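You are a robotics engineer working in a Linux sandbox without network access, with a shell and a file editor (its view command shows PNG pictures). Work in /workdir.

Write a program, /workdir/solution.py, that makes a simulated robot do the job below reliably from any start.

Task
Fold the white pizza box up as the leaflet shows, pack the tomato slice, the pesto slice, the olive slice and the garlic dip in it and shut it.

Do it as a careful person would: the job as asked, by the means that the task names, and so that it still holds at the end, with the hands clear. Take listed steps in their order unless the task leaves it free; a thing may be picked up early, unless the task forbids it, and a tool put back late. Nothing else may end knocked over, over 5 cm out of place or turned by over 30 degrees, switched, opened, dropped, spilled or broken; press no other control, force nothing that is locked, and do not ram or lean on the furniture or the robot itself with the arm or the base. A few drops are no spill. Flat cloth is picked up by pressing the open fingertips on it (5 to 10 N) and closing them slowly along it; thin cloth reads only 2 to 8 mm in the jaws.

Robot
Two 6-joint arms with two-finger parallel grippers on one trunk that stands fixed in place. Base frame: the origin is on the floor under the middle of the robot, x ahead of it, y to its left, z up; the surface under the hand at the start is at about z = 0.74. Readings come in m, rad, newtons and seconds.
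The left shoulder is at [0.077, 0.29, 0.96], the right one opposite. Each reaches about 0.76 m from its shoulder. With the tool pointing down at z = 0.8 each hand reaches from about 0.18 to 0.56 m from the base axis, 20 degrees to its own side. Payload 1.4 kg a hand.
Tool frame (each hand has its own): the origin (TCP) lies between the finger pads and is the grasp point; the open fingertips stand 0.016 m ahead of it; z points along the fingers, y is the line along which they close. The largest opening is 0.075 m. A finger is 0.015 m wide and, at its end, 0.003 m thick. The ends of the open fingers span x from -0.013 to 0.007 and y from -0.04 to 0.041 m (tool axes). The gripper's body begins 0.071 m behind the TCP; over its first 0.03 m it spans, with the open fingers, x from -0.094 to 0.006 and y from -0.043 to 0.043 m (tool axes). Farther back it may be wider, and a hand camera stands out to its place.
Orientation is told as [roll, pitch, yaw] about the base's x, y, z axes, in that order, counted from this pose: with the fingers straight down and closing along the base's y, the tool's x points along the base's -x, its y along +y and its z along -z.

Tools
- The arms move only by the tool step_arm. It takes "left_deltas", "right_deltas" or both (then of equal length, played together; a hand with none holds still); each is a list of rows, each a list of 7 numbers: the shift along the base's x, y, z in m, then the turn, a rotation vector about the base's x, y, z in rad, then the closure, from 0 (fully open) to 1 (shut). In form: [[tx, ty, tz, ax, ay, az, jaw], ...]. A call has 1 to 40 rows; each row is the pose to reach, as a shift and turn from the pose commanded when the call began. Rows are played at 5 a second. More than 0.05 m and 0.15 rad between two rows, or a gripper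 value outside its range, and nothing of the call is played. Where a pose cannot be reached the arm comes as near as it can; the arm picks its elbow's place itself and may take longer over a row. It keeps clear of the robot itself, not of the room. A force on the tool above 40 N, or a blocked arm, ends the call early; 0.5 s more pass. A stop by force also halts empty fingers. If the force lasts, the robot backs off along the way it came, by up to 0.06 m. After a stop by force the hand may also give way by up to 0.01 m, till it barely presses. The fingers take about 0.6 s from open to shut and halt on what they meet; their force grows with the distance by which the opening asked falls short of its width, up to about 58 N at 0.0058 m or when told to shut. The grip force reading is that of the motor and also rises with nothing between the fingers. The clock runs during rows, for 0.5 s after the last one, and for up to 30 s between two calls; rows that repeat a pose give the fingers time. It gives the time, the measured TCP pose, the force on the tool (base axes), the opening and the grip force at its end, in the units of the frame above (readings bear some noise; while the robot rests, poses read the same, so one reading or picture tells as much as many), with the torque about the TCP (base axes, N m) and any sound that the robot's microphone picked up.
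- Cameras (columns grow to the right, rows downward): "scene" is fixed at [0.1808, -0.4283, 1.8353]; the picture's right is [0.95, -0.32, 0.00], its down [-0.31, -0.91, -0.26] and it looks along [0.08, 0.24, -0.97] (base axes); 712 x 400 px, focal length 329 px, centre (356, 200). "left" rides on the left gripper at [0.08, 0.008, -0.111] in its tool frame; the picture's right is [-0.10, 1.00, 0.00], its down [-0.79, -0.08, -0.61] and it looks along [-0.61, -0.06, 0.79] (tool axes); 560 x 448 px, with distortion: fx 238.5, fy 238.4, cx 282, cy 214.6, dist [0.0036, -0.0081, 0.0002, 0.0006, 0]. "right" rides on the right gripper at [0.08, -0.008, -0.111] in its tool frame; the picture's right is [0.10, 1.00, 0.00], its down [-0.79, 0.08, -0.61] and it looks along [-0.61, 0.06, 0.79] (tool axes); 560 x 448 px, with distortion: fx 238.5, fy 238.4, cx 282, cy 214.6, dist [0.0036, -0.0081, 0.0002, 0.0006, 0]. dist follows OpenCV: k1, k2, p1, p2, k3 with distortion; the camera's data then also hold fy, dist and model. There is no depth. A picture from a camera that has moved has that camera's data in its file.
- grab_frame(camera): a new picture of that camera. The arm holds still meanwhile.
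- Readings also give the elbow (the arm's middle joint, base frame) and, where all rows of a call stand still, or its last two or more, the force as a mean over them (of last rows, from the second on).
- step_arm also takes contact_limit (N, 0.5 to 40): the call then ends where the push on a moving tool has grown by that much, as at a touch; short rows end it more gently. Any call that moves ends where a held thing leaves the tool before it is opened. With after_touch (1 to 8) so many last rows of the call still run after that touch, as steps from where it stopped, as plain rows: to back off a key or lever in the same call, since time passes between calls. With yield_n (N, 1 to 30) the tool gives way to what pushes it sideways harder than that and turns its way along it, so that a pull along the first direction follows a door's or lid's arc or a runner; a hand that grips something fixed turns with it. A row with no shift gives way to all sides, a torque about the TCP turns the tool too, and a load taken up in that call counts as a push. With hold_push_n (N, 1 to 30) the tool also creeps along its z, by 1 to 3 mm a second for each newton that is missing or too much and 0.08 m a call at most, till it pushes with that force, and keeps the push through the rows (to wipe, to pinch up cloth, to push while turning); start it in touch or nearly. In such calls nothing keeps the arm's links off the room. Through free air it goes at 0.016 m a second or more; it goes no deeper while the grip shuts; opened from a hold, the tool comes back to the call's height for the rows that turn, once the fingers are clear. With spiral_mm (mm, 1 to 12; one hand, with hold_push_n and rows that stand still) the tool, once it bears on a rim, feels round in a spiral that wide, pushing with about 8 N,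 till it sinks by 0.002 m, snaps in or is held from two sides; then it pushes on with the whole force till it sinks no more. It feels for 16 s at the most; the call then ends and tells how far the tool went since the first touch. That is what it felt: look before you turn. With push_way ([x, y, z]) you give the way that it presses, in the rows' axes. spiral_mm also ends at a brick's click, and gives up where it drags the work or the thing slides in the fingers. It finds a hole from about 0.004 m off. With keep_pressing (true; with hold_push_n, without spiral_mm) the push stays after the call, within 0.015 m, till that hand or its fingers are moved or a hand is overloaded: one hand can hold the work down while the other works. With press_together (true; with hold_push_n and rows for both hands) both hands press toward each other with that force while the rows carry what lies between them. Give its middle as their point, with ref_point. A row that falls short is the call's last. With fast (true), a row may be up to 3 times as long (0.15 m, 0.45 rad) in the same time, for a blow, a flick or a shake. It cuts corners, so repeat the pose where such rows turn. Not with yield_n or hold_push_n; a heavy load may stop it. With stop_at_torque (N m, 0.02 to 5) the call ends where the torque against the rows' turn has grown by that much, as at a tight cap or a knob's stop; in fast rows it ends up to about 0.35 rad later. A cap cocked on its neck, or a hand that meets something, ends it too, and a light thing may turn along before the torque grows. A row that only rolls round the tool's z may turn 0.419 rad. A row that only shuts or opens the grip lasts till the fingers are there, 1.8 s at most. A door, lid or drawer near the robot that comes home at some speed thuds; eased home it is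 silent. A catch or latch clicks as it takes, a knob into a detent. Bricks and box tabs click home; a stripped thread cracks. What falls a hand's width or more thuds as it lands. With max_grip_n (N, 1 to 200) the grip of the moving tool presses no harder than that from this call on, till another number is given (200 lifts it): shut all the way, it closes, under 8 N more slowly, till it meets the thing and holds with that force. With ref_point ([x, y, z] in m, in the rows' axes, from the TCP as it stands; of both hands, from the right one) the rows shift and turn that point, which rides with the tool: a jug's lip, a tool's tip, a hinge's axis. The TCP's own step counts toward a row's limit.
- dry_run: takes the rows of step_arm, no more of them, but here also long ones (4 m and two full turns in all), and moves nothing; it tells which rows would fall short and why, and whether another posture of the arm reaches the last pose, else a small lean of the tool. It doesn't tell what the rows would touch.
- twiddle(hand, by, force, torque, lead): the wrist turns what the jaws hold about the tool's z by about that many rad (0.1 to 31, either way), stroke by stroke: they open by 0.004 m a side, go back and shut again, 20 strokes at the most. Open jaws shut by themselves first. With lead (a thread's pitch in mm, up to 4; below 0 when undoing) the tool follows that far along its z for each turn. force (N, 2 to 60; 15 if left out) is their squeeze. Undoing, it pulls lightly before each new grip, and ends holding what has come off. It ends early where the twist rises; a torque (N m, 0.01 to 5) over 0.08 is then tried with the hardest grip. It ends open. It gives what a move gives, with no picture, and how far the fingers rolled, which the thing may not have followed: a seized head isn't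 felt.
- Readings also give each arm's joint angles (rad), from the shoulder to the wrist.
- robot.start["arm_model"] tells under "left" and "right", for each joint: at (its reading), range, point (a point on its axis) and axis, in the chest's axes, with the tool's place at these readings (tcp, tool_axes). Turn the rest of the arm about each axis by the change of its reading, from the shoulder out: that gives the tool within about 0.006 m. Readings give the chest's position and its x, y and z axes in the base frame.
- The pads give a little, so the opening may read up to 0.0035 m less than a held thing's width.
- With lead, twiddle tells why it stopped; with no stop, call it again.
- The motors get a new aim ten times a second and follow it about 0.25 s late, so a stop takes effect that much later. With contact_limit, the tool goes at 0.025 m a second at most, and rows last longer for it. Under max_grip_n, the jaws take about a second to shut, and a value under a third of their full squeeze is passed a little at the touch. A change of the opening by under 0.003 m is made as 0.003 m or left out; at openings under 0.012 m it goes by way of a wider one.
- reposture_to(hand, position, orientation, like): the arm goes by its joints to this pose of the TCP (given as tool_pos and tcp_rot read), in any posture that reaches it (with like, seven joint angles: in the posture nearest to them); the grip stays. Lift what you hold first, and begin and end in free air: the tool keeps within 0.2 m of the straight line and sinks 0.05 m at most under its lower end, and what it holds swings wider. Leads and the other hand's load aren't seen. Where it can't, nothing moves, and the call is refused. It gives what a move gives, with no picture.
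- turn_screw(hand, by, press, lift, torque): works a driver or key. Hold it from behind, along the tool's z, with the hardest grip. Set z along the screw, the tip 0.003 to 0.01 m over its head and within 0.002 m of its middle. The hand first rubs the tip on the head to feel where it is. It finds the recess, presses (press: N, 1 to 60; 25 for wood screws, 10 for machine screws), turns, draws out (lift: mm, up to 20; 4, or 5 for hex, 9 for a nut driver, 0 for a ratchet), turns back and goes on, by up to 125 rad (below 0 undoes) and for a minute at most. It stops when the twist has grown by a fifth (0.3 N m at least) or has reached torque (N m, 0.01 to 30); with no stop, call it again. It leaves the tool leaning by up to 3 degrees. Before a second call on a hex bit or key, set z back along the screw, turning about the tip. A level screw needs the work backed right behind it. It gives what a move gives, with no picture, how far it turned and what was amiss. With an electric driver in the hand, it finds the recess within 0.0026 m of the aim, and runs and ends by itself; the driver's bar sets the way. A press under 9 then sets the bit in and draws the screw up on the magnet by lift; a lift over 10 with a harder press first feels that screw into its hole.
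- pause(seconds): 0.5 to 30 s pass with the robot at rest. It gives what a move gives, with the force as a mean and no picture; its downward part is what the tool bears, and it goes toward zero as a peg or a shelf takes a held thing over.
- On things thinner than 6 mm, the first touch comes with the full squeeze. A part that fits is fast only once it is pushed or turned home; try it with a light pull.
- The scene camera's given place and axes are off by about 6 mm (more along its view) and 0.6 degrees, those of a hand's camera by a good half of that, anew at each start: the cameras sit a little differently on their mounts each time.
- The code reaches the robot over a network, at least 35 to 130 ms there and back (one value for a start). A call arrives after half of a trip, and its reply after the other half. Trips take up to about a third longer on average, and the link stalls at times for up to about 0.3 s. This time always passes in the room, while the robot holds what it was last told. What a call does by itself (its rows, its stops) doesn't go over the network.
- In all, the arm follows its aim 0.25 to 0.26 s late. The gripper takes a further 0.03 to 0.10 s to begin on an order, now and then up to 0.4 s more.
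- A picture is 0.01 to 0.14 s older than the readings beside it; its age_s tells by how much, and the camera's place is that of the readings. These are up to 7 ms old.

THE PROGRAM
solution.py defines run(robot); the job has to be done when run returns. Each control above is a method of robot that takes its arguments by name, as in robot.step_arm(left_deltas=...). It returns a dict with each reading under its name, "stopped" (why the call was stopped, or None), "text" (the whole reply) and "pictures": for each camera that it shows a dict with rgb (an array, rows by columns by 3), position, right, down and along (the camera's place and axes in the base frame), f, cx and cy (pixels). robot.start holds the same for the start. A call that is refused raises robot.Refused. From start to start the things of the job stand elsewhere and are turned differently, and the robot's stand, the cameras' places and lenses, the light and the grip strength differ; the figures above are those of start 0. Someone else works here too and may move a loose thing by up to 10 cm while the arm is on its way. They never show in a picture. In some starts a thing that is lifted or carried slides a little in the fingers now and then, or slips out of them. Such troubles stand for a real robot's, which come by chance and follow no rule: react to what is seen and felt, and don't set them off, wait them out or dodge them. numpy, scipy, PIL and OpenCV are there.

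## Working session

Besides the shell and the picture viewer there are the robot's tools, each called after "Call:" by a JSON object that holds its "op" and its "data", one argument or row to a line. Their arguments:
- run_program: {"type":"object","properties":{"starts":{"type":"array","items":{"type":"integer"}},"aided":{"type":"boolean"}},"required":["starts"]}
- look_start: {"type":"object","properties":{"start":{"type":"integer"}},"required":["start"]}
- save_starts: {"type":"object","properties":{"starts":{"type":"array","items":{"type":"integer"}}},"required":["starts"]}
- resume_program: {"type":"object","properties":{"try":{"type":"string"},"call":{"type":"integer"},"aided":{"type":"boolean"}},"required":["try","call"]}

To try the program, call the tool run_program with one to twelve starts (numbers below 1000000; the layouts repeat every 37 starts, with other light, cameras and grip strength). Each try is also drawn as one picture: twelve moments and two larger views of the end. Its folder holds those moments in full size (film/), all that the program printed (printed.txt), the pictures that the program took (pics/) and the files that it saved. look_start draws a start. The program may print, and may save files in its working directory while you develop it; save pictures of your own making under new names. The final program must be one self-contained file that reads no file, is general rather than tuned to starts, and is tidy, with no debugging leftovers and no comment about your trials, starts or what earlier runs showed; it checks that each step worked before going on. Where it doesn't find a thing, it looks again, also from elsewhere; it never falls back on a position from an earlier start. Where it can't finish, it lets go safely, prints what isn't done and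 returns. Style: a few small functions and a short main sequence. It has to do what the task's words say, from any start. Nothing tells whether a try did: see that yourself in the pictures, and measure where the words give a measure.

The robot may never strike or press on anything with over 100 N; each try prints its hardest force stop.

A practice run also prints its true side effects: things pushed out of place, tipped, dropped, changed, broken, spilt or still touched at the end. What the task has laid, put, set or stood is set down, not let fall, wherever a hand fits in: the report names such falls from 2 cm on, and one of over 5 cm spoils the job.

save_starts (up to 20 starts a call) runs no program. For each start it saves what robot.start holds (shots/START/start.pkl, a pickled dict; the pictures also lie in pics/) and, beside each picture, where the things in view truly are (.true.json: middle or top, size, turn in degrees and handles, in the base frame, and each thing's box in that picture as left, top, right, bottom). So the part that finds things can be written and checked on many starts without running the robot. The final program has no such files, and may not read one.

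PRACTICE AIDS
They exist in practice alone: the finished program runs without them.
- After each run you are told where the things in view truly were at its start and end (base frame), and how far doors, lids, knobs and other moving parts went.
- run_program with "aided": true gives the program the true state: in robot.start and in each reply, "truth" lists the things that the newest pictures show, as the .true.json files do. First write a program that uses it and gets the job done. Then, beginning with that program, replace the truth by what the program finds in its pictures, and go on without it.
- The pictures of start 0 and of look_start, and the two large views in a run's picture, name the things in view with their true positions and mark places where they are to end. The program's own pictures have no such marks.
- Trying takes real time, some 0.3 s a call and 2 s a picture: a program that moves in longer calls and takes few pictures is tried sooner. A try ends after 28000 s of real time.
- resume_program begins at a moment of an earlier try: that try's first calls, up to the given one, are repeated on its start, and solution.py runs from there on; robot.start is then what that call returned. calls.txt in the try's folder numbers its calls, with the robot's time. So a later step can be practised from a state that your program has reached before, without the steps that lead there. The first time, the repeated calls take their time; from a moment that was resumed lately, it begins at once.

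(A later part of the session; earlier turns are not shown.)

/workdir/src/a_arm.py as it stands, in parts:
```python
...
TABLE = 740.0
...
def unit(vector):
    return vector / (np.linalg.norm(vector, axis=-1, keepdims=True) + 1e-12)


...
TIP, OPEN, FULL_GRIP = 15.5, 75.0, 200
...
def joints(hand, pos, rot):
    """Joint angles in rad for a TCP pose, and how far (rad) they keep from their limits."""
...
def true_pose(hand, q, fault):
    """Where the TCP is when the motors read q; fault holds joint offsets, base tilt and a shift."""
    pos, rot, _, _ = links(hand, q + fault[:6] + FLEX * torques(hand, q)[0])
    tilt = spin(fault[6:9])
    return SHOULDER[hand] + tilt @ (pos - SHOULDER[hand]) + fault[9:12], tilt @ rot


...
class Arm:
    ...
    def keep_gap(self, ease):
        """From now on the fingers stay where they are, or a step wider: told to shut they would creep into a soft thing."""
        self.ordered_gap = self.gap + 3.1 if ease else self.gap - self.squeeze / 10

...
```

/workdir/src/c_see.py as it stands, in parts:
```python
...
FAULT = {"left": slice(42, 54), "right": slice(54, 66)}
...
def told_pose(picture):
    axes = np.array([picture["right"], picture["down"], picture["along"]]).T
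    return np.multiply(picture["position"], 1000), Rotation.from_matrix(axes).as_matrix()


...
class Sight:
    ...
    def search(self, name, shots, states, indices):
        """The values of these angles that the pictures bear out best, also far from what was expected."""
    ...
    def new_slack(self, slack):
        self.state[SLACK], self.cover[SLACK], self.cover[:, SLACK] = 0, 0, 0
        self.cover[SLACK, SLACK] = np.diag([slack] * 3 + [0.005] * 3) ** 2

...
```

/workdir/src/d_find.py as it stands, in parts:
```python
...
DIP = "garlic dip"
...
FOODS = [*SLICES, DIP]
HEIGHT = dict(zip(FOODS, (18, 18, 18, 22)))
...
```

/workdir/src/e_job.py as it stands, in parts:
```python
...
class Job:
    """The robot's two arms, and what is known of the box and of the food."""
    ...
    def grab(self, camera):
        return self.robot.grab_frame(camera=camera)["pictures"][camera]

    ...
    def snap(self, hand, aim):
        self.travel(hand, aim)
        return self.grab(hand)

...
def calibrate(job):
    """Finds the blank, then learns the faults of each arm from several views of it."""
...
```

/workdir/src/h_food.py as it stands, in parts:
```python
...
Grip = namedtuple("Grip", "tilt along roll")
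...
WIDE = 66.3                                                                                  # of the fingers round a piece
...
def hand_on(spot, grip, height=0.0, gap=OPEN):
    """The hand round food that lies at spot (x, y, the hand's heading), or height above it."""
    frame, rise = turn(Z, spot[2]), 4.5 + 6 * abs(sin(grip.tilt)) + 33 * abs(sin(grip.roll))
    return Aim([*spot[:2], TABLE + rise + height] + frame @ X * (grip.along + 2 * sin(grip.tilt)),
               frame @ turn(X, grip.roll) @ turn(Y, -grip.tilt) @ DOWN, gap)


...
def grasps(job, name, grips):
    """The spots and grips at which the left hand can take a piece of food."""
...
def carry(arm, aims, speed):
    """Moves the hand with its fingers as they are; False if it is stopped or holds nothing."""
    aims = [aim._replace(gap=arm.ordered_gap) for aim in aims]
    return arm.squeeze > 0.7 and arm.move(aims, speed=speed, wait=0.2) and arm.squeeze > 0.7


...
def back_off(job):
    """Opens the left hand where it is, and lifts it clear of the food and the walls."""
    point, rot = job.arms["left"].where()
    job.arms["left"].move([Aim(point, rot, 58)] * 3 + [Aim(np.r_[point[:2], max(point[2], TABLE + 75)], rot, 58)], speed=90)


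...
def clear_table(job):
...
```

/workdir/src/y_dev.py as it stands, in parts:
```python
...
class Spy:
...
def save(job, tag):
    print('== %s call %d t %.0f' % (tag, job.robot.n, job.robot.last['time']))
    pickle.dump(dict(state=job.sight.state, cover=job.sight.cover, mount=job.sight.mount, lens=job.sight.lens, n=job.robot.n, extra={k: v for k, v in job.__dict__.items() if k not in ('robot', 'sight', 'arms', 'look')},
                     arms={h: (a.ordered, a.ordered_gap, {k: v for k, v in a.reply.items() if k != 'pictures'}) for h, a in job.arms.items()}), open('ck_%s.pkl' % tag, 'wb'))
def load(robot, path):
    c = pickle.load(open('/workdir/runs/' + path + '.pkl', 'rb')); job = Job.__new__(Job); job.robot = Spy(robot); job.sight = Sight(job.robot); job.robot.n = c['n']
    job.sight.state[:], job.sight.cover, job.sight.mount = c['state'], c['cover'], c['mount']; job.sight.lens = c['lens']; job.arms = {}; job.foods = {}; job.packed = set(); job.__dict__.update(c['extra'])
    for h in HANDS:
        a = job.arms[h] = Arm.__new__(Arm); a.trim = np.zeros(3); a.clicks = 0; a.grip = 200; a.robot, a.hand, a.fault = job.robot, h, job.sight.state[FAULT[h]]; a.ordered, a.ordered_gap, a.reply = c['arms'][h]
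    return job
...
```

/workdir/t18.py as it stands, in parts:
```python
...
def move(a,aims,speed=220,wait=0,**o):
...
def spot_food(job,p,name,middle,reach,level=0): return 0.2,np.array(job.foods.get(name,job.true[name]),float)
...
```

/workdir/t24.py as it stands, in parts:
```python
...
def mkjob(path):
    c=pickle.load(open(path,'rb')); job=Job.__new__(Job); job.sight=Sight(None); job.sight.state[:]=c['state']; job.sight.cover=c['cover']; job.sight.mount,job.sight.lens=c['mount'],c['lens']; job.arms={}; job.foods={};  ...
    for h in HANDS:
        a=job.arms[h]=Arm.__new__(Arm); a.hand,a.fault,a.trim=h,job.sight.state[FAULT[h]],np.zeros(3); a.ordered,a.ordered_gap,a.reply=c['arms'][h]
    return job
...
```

```bash
cd /workdir; cat src/d_find.py; cat src/c_see.py; cat final.py; cat t24.py | head -40
```

```text
def top_view(shot, eye, axes, corner, size, cell, height=TABLE):
    """A picture laid onto a level plane (rows along x, columns along y), and where it has something to show."""
    grid = np.stack([*np.mgrid[:size[0], :size[1]] * cell + np.reshape(corner, (2, 1, 1)), np.full(size, height)], -1)
    pixels = project(shot, eye, axes, grid).astype(np.float32)
    shown = (cv2.remap(shot["clear"], pixels, None, cv2.INTER_NEAREST) > 0) & ((grid - eye) @ axes[:, 2] > 40)
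    return cv2.remap(shot["smooth"], pixels, None, cv2.INTER_LINEAR), shown


def stencil(shapes, yaw, half, cell):
    """Flat shapes turned by yaw, drawn about the middle of a square top view."""
    mask = np.zeros((2 * half + 1, 2 * half + 1), np.uint8)
    for corners in shapes:
        cells = (corners @ turn(Z, yaw)[:2, :2].T / cell + half)[:, ::-1]
        cv2.fillPoly(mask, [np.int32(np.round(cells * 16))], 1, shift=4)
    return mask.astype(np.float32)


def find_blank(shot, eye, axes):
    """How well the flat blank is matched in a picture (up to 2), and its place."""
    corner, cell = np.array([0, -900]), 6
    view, inside = top_view(shot, eye, axes, corner, (160, 260), cell)
    warm = (view[..., 0] - view[..., 2]) / (view[..., 0] + 20)
    card = inside & (warm < 0.22) & (view[..., 2] > 0.55 * np.percentile(view[..., 2][inside], 97))
    look = np.float32(card) - (inside & (warm > 0.28))
    best = (-1, None)
    for yaw in range(-60, 61, 3):
        shape = cv2.dilate(stencil([p.corners for p in PANELS.values()], yaw, 72, cell), None)
        rim = cv2.dilate(shape, None, iterations=4) - shape
        shape = cv2.erode(shape, None)
        score = cv2.filter2D(look, -1, shape / shape.sum() - rim / rim.sum(), borderType=cv2.BORDER_CONSTANT)
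        spot = np.unravel_index(score.argmax(), score.shape)
        best = max(best, (score[spot], (*(corner + np.multiply(spot, cell)), yaw)), key=lambda found: found[0])
    return best


DIP = "garlic dip"
SLICES = {"tomato slice": (23, 60), "pesto slice": (-95, -38), "olive slice": (-36, -8)}     # hues, from the wood's
FOODS = [*SLICES, DIP]
HEIGHT = dict(zip(FOODS, (18, 18, 18, 22)))
CELL = 1.5                                                                                   # of the top views of food


def outline(name, grown=0):
    """Corners of a piece of food; a slice lies along its own y axis."""
    if name == DIP:
        return (25.5 + grown) * np.c_[cos(np.arange(0, 360, 15)), sin(np.arange(0, 360, 15))]
    return np.array(whole([(25 + grown, 57.5 + grown), (25 + grown, -57.5 - grown)]))


def colours(rgb):
    """Hue (0 is yellow, 90 red) and saturation."""
    red, green, blue = np.moveaxis(np.log(rgb + 4), -1, 0)
    return np.degrees(np.arctan2(red - green, green - blue)), np.hypot(red - green, green - blue)


def ramp(values, middle, width):
    return np.clip((values - middle) / width + 0.5, 0, 1)


def best_match(scores, yaws):
    """Score, place in the top view and yaw at which scores(yaw) is highest."""
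    found = []
    for yaw in yaws:
        score = scores(yaw)
        i, j = np.add(np.unravel_index(score[1:-1, 1:-1].argmax(), np.subtract(score.shape, 2)), 1)
        found.append((score[i, j], (i + peak(*score[i - 1:i + 2, j])) * CELL, (j + peak(*score[i, j - 1:j + 2])) * CELL, yaw))
    return max(found)


def band_mean(look, inside, outside, yaw):
    """The mean of a top view over the band between two outlines, set at each of its places."""
    weights = cv2.GaussianBlur(np.subtract(*(stencil([shape], yaw, 55, CELL) for shape in (outside, inside))), (0, 0), 1)
    return cv2.filter2D(np.float32(look), -1, weights / weights.sum(), borderType=cv2.BORDER_CONSTANT)


def match_dip(view, shown):
    """Finds the dip by the print on its lid: a green ring, a green word and a red one."""
    red, green, _ = np.moveaxis(np.log(view + 4), -1, 0)
    look = np.pad(np.dstack([red - green, green / 3]), ((16, 16), (16, 16), (0, 0)))
    grid = np.mgrid[-16:17, -16:17] * CELL
    white = band_mean((colours(view)[1] < 0.35) & shown, outline(DIP, -25), outline(DIP, -2), 0)

    def scores(yaw):
        u, v = np.tensordot(turn(Z, yaw)[:2, :2], grid, 1)
        greens = np.exp(-(np.hypot(u, v) - 21.7) ** 2 / 4) + ramp(-abs(u), -16, 3) * ramp(-abs(v + 5), -3, 4)
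        reds = 1.3 * ramp(-abs(u), -9.5, 3) * ramp(-abs(v - 6.5), -4, 4)
        lid = np.float32(np.dstack([reds - 0.4 * greens, -(reds + 0.7 * greens) / 3]))
        match = cv2.matchTemplate(look, lid, cv2.TM_CCOEFF_NORMED, mask=np.float32(np.hypot(u, v) < 23.5))
        return np.nan_to_num(match, posinf=0) * (abs(match) < 1) * ramp(white, 0.55, 0.3)
    return best_match(scores, range(0, 360, 15))


def match_slice(name, view, shown, wood, eye):
    """Finds a slice by the hue of its sauce; the eye's place is counted from the top view's corner."""
    hue, rich = colours(view)
    look = ramp(hue - wood, SLICES[name][0], 8) * (1 - ramp(hue - wood, SLICES[name][1], 6))
    look = np.float32(look * ramp(rich, 0.25, 0.12) * ramp(view.max(2), 50, 20) * shown)
    if name == "olive slice":
        rim, sink = -1, HEIGHT[name] / eye[2]            # its sides may look like its top
    else:
        rim, sink = -2.5, 0                              # the sauce has a crust round it, and cheese on it
        look = cv2.morphologyEx(look, cv2.MORPH_CLOSE, np.uint8(stencil([outline(DIP, -15)], 0, 8, CELL)))

    def scores(yaw, below=0, sink=0):
        around = [cv2.convexHull(np.float32([*top, *(top + (below - top) * sink)]))[:, 0]
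                  for top in (outline(name, rim + 1), outline(name, rim + 9))]
        return band_mean(look, outline(name, rim - 12), outline(name, rim), yaw) - band_mean(look, *around, yaw)

    _, x, y, yaw = best_match(scores, range(0, 180, 6))
    below = (eye[:2] - (x, y)) @ turn(Z, yaw)[:2, :2]
    return best_match(lambda yaw: scores(yaw, below, sink), yaw + np.arange(-5, 6))


def find_food(name, shot, eye, axes, middle, reach, level=0):
    """How well (up to 1) a piece of food is matched within reach of middle, and its place (x, y, yaw)."""
    corner = np.subtract(middle[:2], reach + 70)
    view, shown = top_view(shot, eye, axes, corner, (int(2 * (reach + 70) / CELL),) * 2, CELL, TABLE + level + HEIGHT[name])
    hues, richness = colours(shot["smooth"][::4, ::4])
    wood = np.median(np.r_[hues[(richness > 0.3) & (abs(hues - 35) < 11)], 35])
    score, x, y, yaw = match_dip(view, shown) if name == DIP else match_slice(name, view, shown, wood, eye - (*corner, TABLE + level))
    return score, np.r_[corner + (x, y), yaw]


# ---------------------------------------------------------------- seeing

PLACE, ANGLES, SLACK = slice(0, 3), slice(3, 18), slice(18, 24)
MOUNT = {"scene": slice(24, 30), "left": slice(30, 36), "right": slice(36, 42)}
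FAULT = {"left": slice(42, 54), "right": slice(54, 66)}
REACHES = (30, 20, 12, 8, 5, 3)                              # pixels within which an edge is sought, round by round
FINGER = np.array([(-51.7, 39.5, -39.6), (-9.8, 37.7, 9.6), (3.5, 38.9, 16.3), (3.5, 41.9, 16.8), (3.5, 46.4, -10.4),
                   (3.5, 64.5, -52.8)])                     # outline of an open finger, tool frame


def told_pose(picture):
    axes = np.array([picture["right"], picture["down"], picture["along"]]).T
    return np.multiply(picture["position"], 1000), Rotation.from_matrix(axes).as_matrix()


def project(picture, eye, axes, points):
    local = (points - eye) @ axes
    flat = local[..., :2] / np.maximum(local[..., 2:], 1)
    k1, k2 = picture.get("dist", (0, 0))[:2]
    r2 = np.minimum((flat ** 2).sum(-1, keepdims=True), 3)
    return flat * (1 + k1 * r2 + k2 * r2 ** 2) * picture["f"] + (picture["cx"] - 0.5, picture["cy"] - 0.5)


def peak(before, top, after):
    """Offset of a parabola's vertex from the middle of three samples."""
    return np.clip(0.5 * (before - after) / (before - 2 * top + after - 1e-6), -1, 1)


def slopes(function, state, indices):
    base, steps = function(state), np.eye(len(state))[indices] * 1e-4
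    table = np.zeros((len(base), len(state)))
    table[:, indices] = np.transpose([function(state + step) - base for step in steps]) / 1e-4
    return table


def find_edges(image, pixels, normals, reach):
    """How far along each normal white card gives way to something brown or dark, and whether it does."""
    steps = np.arange(-reach - 3.5, reach + 3.6, 0.5)
    line = pixels[:, None] + normals[:, None] * steps[:, None]
    red, blue = (map_coordinates(image[..., c], [line[..., 1], line[..., 0]], order=1, mode="nearest") for c in (0, 2))
    warm = (red - blue) / (red + 20)
    fall = blue[:, 4:-8] - blue[:, 8:-4]
    ends = (np.maximum(warm[:, 12:], warm[:, 9:-3]) - warm[:, :-12] > 0.11) | (blue[:, 9:-3] < 0.72 * blue[:, :-12])
    ends &= warm[:, 1:-11] < 0.3
    strength = np.minimum(fall / (blue[:, 2:-10] + 30), 0.3) * ends * (1 - 0.4 * abs(steps[6:-6]) / reach)
    rows, best = np.arange(len(line)), strength.argmax(1)
    found = strength[rows, best] > 0.08
    for _ in range(4):
        best = np.clip(best, 1, fall.shape[1] - 2)
        around = [fall[rows, best + k] for k in (-1, 0, 1)]
        offset = steps[6 + best] + 0.5 * peak(*around)
        best = best + np.argmax(around, 0) - 1
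    return offset, found


class Sight:
    """Keeps track of the box's place and creases, and of the faults of arms and cameras (a Kalman filter)."""

    def __init__(self, robot):
        self.robot = robot
        self.state, spread = np.zeros(66), np.zeros(66)
        spread[PLACE], spread[ANGLES], spread[MOUNT["scene"]] = (40, 40, 5), 0.2, [8] * 3 + [0.012] * 3
        self.mount, self.lens = {}, {}
        self.load = None             # points on the food that the left hand holds
        for hand in HANDS:
            spread[MOUNT[hand]] = [3.5] * 3 + [0.006] * 3
            spread[FAULT[hand]] = [0.015] * 3 + [0.03] * 3 + [0.01] * 3 + [1.5] * 3
            self.state[FAULT[hand]][7] = -0.02
        self.cover = np.diag(spread ** 2)

    def angle(self, name):
        return self.state[ANGLES][NAMES.index(name)]

    def expect(self, name, angle, spread):
        """A crease was worked on: it should now stand near this angle."""
        index = ANGLES.start + NAMES.index(name)
        self.state[index], self.cover[index], self.cover[:, index] = angle, 0, 0
        self.cover[index, index] = spread ** 2

    def loosen(self, shift, twist):
        self.cover[PLACE, PLACE] += np.diag([shift, shift, twist]) ** 2

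    def camera(self, name, picture, state):
        """True place and axes of the camera that took a picture."""
        eye, axes = told_pose(picture)
        error, slack = state[MOUNT[name]], state[SLACK]
        if name == "scene":
            return eye + error[:3], spin(error[3:]) @ axes
        offset, facing = self.mount[name]
        rot = axes @ facing.T
        pos, rot = true_pose(name, joints(name, eye - rot @ offset, rot)[0], state[FAULT[name]])
        return pos + rot @ (offset + error[:3]) + slack[:3], spin(slack[3:]) @ rot @ spin(error[3:]) @ facing

    def correct(self, state, table, misses, weights):
        """The state and covariance that agree best with the belief and with these measurements."""
        gain = np.linalg.solve(np.eye(66) + self.cover @ (table.T * weights) @ table, self.cover)
        return self.state + gain @ (table.T * weights) @ (misses + table @ (state - self.state)), (gain + gain.T) / 2

    def learn_mount(self, hand, picture):
        """Finds how the hand's camera sits, from where the open fingertips show."""
        offset, facing = self.mount[hand]
        light = picture["rgb"].max(2).astype(np.float32)

        def outlines(state):
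            error = state[MOUNT[hand]]
            return np.array([project(picture, offset + error[:3], spin(error[3:]) @ facing, FINGER * (1, s, 1))
                             for s in (1, -1)])

        misses = []
        for outline in outlines(self.state):
            x, y = np.round(outline[2]).astype(int) - (16, 8)
            shape = cv2.fillPoly(np.ones((256, 256), np.float32), [np.int32((outline - (x, y) + 0.5) * 8)], 0)
            window = light[y - 25:y + 57, x - 25:x + 57]
            match = cv2.matchTemplate(np.minimum(window, 0.5 * (np.median(window) + window.min())),
                                      cv2.resize(shape, (32, 32), interpolation=cv2.INTER_AREA), cv2.TM_CCOEFF_NORMED)
            v, u = np.add(np.unravel_index(match[1:-1, 1:-1].argmax(), (49, 49)), 1)
            if match[v, u] < 0.8:
                return
            misses += [u - 25 + peak(*match[v, u - 1:u + 2]), v - 25 + peak(*match[v - 1:v + 2, u])]
        table = slopes(lambda state: outlines(state)[:, 2].ravel(), self.state, np.r_[MOUNT[hand]])
        self.state[:], self.cover = self.correct(self.state, table, np.array(misses), np.full(4, 1.0))

    def clear_view(self, name, picture):
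        """Mask of the picture without its border and without the open gripper."""
        clear = np.zeros(picture["rgb"].shape[:2], np.uint8)
        clear[4:-4, 4:-4] = 1
        if name in HANDS:
            offset, facing = self.mount[name]
            finger = np.vstack([FINGER, (-94, 45, -54), (5, 45, -71), (5, 64, -63)])
            body = np.array([(x, y, z) for x in (-94, 8) for y in (-47, 47) for z in (-69, -120)])
            for part in (finger, finger * (1, -1, 1), body):
                pixels = project(picture, offset + self.state[MOUNT[name]][:3], facing, part)
                hull = cv2.convexHull(np.int32(np.clip(pixels, -2000, 2000)))
                cv2.polylines(cv2.fillConvexPoly(clear, hull, 0), [hull], True, 0, 9)
        return clear

    def prepare(self, name, picture):
        return dict(picture, clear=self.clear_view(name, picture),
                    smooth=cv2.GaussianBlur(picture["rgb"].astype(np.float32), (0, 0), 0.7))

    def edges(self, shot, eye, axes, state):
        """The card's edges that should show: their numbers, places, pixels, and outward normals in the picture."""
        origins, frames = panel_frames(state[PLACE], state[ANGLES])
        frame = frames[EDGE_PANEL]
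        points = origins[EDGE_PANEL] + np.einsum("nij,nj->ni", frame, EDGE_POINT)
        out, face, sight = np.einsum("nij,nj->ni", frame, EDGE_OUT), frame[:, :, 2], unit(eye - points)
        facing, partner = np.sum(sight * face, 1), np.sum(sight * frames[EDGE_PARTNER, :, 2], 1)
        points = points + face * np.sign(facing)[:, None] * CARD / 2
        pixels = project(shot, eye, axes, points)
        normals = unit(project(shot, eye, axes, points + np.cross(face, out)) - pixels)[:, ::-1] * (1, -1)
        normals *= np.sign(np.sum(normals * (project(shot, eye, axes, points + out) - pixels), 1))[:, None]
        shown = ((map_coordinates(shot["clear"], pixels.T[::-1], order=0) > 0) & ((points - eye) @ axes[:, 2] > 40)
                 & (abs(facing) > 0.15) & ((EDGE_PARTNER < 0) | (facing * partner < 0)))
        shown[shown] = ~hidden((points - 2 * out)[shown], eye, origins, frames)
        return np.flatnonzero(shown), points[shown], pixels[shown], normals[shown], origins, frames

    def settle(self, name, shot, state, reaches, ignored=()):
        """Draws the model's edges onto those in the picture."""
        def pose(guess):
            place, axes = self.camera(name, shot, guess)
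            return np.r_[place, between(first, axes)]

        first = self.camera(name, shot, state)[1]
        camera_slopes = slopes(pose, state, np.r_[SLACK, MOUNT[name], FAULT.get(name, slice(0, 0))])
        for reach in reaches:
            eye, axes = self.camera(name, shot, state)
            numbers, points, pixels, normals, origins, frames = self.edges(shot, eye, axes, state)
            misses, found = find_edges(shot["smooth"], pixels, normals, reach)
            carried = CARRIES[EDGE_PANEL[numbers]]
            found &= ~carried[:, list(ignored)].any(1)
            pull = np.stack([np.sum((project(shot, eye, axes, points + 0.1 * e) - pixels) * normals, 1) * 10
                             for e in (X, Y, Z)], 1)
            table = -np.c_[pull, np.cross(points - eye, pull)] @ camera_slopes
            table[:, PLACE] = np.c_[pull[:, :2], np.radians(np.cross(points - origins[0], pull)[:, 2])]
            for i, panel in list(enumerate(PANELS.values()))[1:]:
                moment = np.cross(points - origins[i] - frames[i] @ [*panel.hinge, 0], pull)
                table[:, ANGLES.start + i] = np.radians(moment @ frames[i] @ np.cross([*panel.out, 0], Z)) * carried[:, i]
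            start = state
            for scale in np.maximum(reach / np.array([2, 3, 5, 7]), 0.6):
                left = misses - table @ (state - start)
                state, cover = self.correct(state, table, left, found / (1 + (left / scale) ** 2) ** 1.5 / (2.5 * scale) ** 2)
        return state, cover, found & (abs(left) < 1.2)

    def agreement(self, name, shot, state):
        """How many of the model's edge points the picture bears out."""
        _, _, pixels, normals, _, _ = self.edges(shot, *self.camera(name, shot, state), state)
        misses, found = find_edges(shot["smooth"], pixels, normals, 4)
        return np.sum(found * np.exp(-misses ** 2 / 8) - 0.2)

    def search(self, name, shots, states, indices):
        """The values of these angles that the pictures bear out best, also far from what was expected."""
        expected, spread = self.state[indices], np.diag(self.cover)[indices] ** 0.5

        def merit(angles):
            states[:, indices] = angles
            surprise = np.minimum(((angles - expected) / spread) ** 2, 9).sum()
            return sum(self.agreement(name, *pair) for pair in zip(shots, states)) - surprise

        def climbed(angles):
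            for index in np.tile(indices, min(len(indices), 2)):
                angles = max((np.where(indices == index, angle, angles) for angle in np.arange(-10, 121, 2.5)), key=merit)
            return angles
        return max(map(climbed, (expected, 0 * expected)[:len(indices)]), key=merit, default=expected)

    def refine(self, name, shots, slack):
        """Updates the belief from pictures of one camera; tells of each edge point in view whether it was met."""
        unsure, met = np.flatnonzero(np.diag(self.cover)[ANGLES] > 4 ** 2), []
        self.new_slack(slack)
        states = np.array([self.settle(name, shot, self.state, REACHES, unsure)[0] for shot in shots])
        indices = ANGLES.start + unsure
        self.state[indices] = states[:, indices] = self.search(name, shots, states, indices)
        for shot, state in zip(shots, states):
            self.new_slack(slack)
            self.state[:], self.cover, found = self.settle(name, shot, state, (5, 3, 2))
            met += list(found)
        return np.array(met + [False])

    def seek(self, name, shots, slack):
        """Tries places all round the box's old one, and takes that which the pictures bear out best."""
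        old, unsure = self.state[:2].copy(), np.flatnonzero(np.diag(self.cover)[ANGLES] > 4 ** 2)
        self.loosen(15, 4)
        self.new_slack(slack)

        def settled(shift):
            self.state[:2] = old + shift
            state = self.settle(name, shots[0], self.state, REACHES, unsure)[0]
            return sum(self.agreement(name, shot, state) for shot in shots), *state[PLACE]
        self.state[PLACE] = max(settled(shift) for shift in np.mgrid[-100:101:25, -100:101:25].reshape(2, -1).T
                                if np.hypot(*shift) < 115)[1:]

    def fit(self, name, pictures, slack=1.2):
        """Updates the belief, also where the box has been moved; False if the pictures do not show it."""
        shots = [self.prepare(name, picture) for picture in pictures]
        if self.load is not None:
            hull = cv2.convexHull(np.int32(project(shots[0], *self.camera(name, shots[0], self.state), self.load)))
            cv2.polylines(cv2.fillConvexPoly(shots[0]["clear"], hull, 0), [hull], True, 0, 60)
        before = self.state.copy(), self.cover.copy()
        met = self.refine(name, shots, slack)
        if met.mean() < 0.38:
            unmoved = (self.state.copy(), self.cover) if met.mean() > 0.25 else before
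            self.state[:], self.cover = before[0], before[1].copy()
            self.seek(name, shots, slack)
            moved = self.refine(name, shots, slack)
            note(None, f'   seek {name} {met.sum()}/{len(met)} -> {moved.sum()}/{len(moved)} {self.state[PLACE] - before[0][PLACE]}')
            if moved.mean() > 0.38 and moved.sum() > max(1.4 * met.sum(), 45):
                return True
            self.state[:], self.cover = unmoved
        self.met = met  # dev
        return met.mean() > 0.25

    def new_slack(self, slack):
        self.state[SLACK], self.cover[SLACK], self.cover[:, SLACK] = 0, 0, 0
        self.cover[SLACK, SLACK] = np.diag([slack] * 3 + [0.005] * 3) ** 2

    def telling(self, lens, eye, axes, names):
        """For each named crease and some wrong angles of it: how many edge points a picture would show elsewhere."""
        numbers, points, pixels, normals, origins, frames = self.edges(lens, eye, axes, self.state)
        rays = points + 3 * np.einsum("nij,nj->ni", frames[EDGE_PANEL[numbers]], EDGE_OUT[numbers]) - eye
        worth = 1 - 0.7 * hidden(eye + rays * (TABLE - eye[2]) / rays[:, 2:], eye, origins, frames)
        counts = []
        for name in names:
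            origin, frame = origins[NAMES.index(name)], frames[NAMES.index(name)]
            pivot, axis = origin + frame @ [*PANELS[name].hinge, 0], frame @ np.cross([*PANELS[name].out, 0], Z)
            for off in (-25, -7, 7, 25):
                moved = project(lens, eye, axes, pivot + (points - pivot) @ turn(axis, -off)) - pixels
                counts.append(np.minimum(np.sum(moved * normals, 1) ** 2 / 25, 1) @ (worth * CARRIES[EDGE_PANEL[numbers], NAMES.index(name)]))
        return np.array(counts + [worth @ (abs(normals[:, k]) > 0.7) / 3 for k in (0, 1)])
import glob,re,py_compile
src=''.join(open(f).read() for f in sorted(glob.glob('/workdir/src/[a-w]_*.py')))
src=''.join(l for l in src.splitlines(True) if not re.match(r'\s*(note|save)\(',l) and not l.rstrip().endswith('# dev'))
src=src.replace('except Failed as mishap:','except Failed:')
open('/workdir/solution.py','w').write(src); py_compile.compile('/workdir/solution.py',doraise=True)
print(len(src.splitlines()),'lines; longest',max(map(len,src.splitlines())))
import glob,re,pickle,sys
src=''.join(open(f).read() for f in sorted(glob.glob('src/[a-w]_*.py')))
src=re.sub(r'(?m)^(\s*)note\(.*$',r'\1pass',src); exec(src)
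np.set_printoptions(precision=2,suppress=True,linewidth=170)
def mkjob(path):
    c=pickle.load(open(path,'rb')); job=Job.__new__(Job); job.sight=Sight(None); job.sight.state[:]=c['state']; job.sight.cover=c['cover']; job.sight.mount,job.sight.lens=c['mount'],c['lens']; job.arms={}; job.foods={}; job.packed=set(); job.__dict__.update(c['extra'])
    for h in HANDS:
        a=job.arms[h]=Arm.__new__(Arm); a.hand,a.fault,a.trim=h,job.sight.state[FAULT[h]],np.zeros(3); a.ordered,a.ordered_gap,a.reply=c['arms'][h]
    return job
if __name__=='__main__':
  for f in sorted(glob.glob('runs/072_start*/ck_fold_front_earnear.pkl')):
    job=mkjob(f); a=job.arms['left']; p=job.place
    out=[]
    for pl in (p,STATION+(12,0,-3.5),STATION+(0,-12,-3.5)):
        job.sight.state[:3]=pl
        out.append([a.order_for(roll_aim(job,-58,t,90,55,120,34,l,0,-1))[1] for t,l in ((26,0),(22,0),(30,0),(26,4))])
    print(f[9:16],p.round(),*np.array(out))
  print(np.degrees(a.order_for(roll_aim(job,-58,26,90,55,120,34,0,0,-1))[0]))
```

```bash
cd /workdir; cat > t37.py <<'E'
from t24 import *
for d in sorted(glob.glob('runs/087_start*')):
    t=open(d+'/printed.txt').read(); out=[]
    job=mkjob(d+'/ck_packpesto .pkl')
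    for name,a,b,along in (('tomato slice','packgarlic','packtomato',0),('pesto slice','packtomato','packpesto',0),('olive slice','packpesto','packolive',-24)):
        a=int(re.search(r'== %s +call (\d+)'%a,t)[1])
        f=[f for f in sorted(glob.glob(d+'/fit_*.pkl')) if a<int(f[-7:-4])][0]
        _,pic,before,*_=pickle.load(open(f,'rb')); pic=pic[0]
        job.sight.state[:]=before[0]; job.sight.new_slack(1)
        eye,axes=told_pose(pic); off,fac=job.sight.mount['left']; rot=axes@fac.T
        pos,rot=true_pose('left',joints('left',eye-rot@off,rot)[0],job.sight.state[FAULT['left']])
        tip=pos+rot@(0,0,TIP); fw=unit(-rot[:,0]*(1,1,0)); mid=tip-fw*(along+1); level=tip[2]-7.5-TABLE
        res=[]
        for dl in (0,10):
            s,p=spot_food(job,pic,name,mid,15,level+dl); res.append('%.2f %s'%(s,np.round([(p[:2]-mid[:2])@fw[:2],np.cross(fw[:2],p[:2]-mid[:2])])))
        out.append(name[:3]+' '+' / '.join(res))
    print(d[14:],' | '.join(out))
E
python3 t37.py 2>&1 | grep -v -i deprec | cut -c1-220
```

```text
  s,p=spot_food(job,pic,name,mid,15,level+dl); res.append('%.2f %s'%(s,np.round([(p[:2]-mid[:2])@fw[:2],np.cross(fw[:2],p[:2]-mid[:2])])))
74 tom -0.13 [-4. -2.] / -0.22 [-50.  11.] | pes 0.14 [ 1. -0.] / -0.18 [-13.   9.] | oli -0.03 [-5.  3.] / -0.23 [-43.  10.]
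77 tom -0.04 [-1.  0.] / -0.22 [-37.  10.] | pes 0.10 [ 6. -0.] / -0.18 [-8.  8.] | oli -0.03 [2. 5.] / -0.20 [-34.  -8.]
78 tom 0.07 [-1. -0.] / -0.19 [-14.  10.] | pes 0.16 [2. 0.] / -0.15 [-14.   2.] | oli 0.02 [-2.  4.] / -0.19 [-37.  -8.]
79 tom 0.09 [ 3. -0.] / -0.19 [-10.   9.] | pes 0.11 [ 6. -0.] / -0.17 [-7.  8.] | oli 0.06 [9. 2.] / -0.12 [-25.   8.]
82 tom 0.11 [ 0. -0.] / -0.20 [-11.  -6.] | pes 0.13 [2. 0.] / -0.17 [-11.   8.] | oli -0.01 [-3.  4.] / -0.21 [-38.  -8.]
83 tom 0.08 [1. 0.] / -0.19 [-11.   9.] | pes 0.08 [4. 1.] / -0.17 [-9.  9.] | oli -0.09 [0. 4.] / -0.22 [-33.  -8.]
86 tom -0.01 [-8.  0.] / -0.22 [-43.   9.] | pes 0.06 [0. 0.] / -0.19 [-12.   9.] | oli -0.05 [-10.   4.] / -0.18 [-18.  -6.]
87 tom 0.07 [-0. -0.] / -0.20 [-35.  10.] | pes 0.12 [ 1. -0.] / -0.19 [-12.   9.] | oli -0.04 [-5.  2.] / -0.23 [-42.  11.]
89 tom 0.19 [ 4. -1.] / -0.11 [-12.   1.] | pes 0.08 [ 9. -1.] / -0.18 [-8.  8.] | oli 0.03 [ 1. -1.] / -0.21 [-35.  -7.]
91 tom 0.00 [-1. -0.] / -0.22 [-35.  11.] | pes 0.08 [ 4. -0.] / -0.18 [-9.  9.] | oli -0.35 [-23.  -2.] / -0.41 [-56. -36.]
92 tom 0.04 [-1.  0.] / -0.19 [-11.  10.] | pes 0.09 [1. 1.] / -0.17 [-11.  10.] | oli -0.02 [-2.  0.] / -0.20 [-35.  11.]
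93 tom 0.00 [-2.  0.] / -0.22 [-12.   9.] | pes 0.04 [3. 1.] / -0.19 [-8.  9.] | oli -0.12 [-6. -3.] / -0.22 [-42. -10.]
```

```bash
cd /workdir; cat x0.py mk.sh smoke.py | head -60; cat > x8.py <<'E'


def run(robot):
    job = Job(Spy(robot)); arm = job.arms['left']
    calibrate(job); clear_table(job); data = []
    for name, along, force in [(n, a, f) for n in FOODS[::-1] for a, f in (((0, 7),) if n == DIP else ((0, 4.6), (-24, 4.6), (-38, 4.6), (-44, 3)) if n[0] == 'o' else ((0, 4.6), (-42, 3.5)))]:
        found = next(grasps(job, name, [Grip(t, along, 0) for t in (30, 25, 34, 15)]), None)
        if not found: print('none', name); continue
        spot, grip = found
        for height, within in ((60, 15), (HEIGHT[name] + 5, 7)):
            picture = job.snap('left', hand_on(spot, grip, height)); job.sight.new_slack(1.2)
            job.foods[name] = spot_food(job, picture, name, job.foods[name], 60)[1]
            x, y, yaw = job.foods[name]
            spot = x, y, spot[2] + (name != DIP) * ((yaw - spot[2]) % 180 - 90)
        arm.move([hand_on(spot, grip, height, WIDE) for height in (HEIGHT[name] + 3, 0)], speed=60, wait=0.2)
        arm.move([hand_on(spot, grip, 0, 0)], wait=2.4, grip=force)
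        arm.keep_gap(ease=name != DIP and arm.gap < 40.2 and arm.squeeze > 5.5)
        a = job.grab('left')
        ok = carry(arm, [hand_on(spot, grip, 35)], 150)
        b = job.grab('left'); t = job.robot.T[name]
        print(name[:3], tuple(grip), '%.1f/%.1f' % (arm.gap, arm.squeeze), ok, t.get('tilt', 0), round(t['centre'][2] * 1000 - 740), end=' ; ')
        data.append((name, spot, tuple(grip), a, b, t, job.sight.state.copy(), job.foods[name].copy()))
        carry(arm, [hand_on(spot, grip, 3)], 60); back_off(job)
    pickle.dump(data, open('pairs.pkl', 'wb')); save(job, 'end'); print('=' * 2600)
E
./mk.sh x8.py; python3 smoke.py 2>&1 | tail -n 3
```

```text
#!/bin/bash
cat /workdir/src/[a-w]_*.py /workdir/src/y_dev.py /workdir/$1 > /workdir/solution.py && python3 -m py_compile /workdir/solution.py
import runpy,pickle
class Stop(BaseException): pass
class R:
    Refused=KeyError; start=pickle.load(open('/workdir/shots/0/start.pkl','rb'))
    def pause(s,**k): raise Stop
try: runpy.run_path('/workdir/solution.py')['run'](R())
except Stop: print('smoke ok')
smoke ok
```

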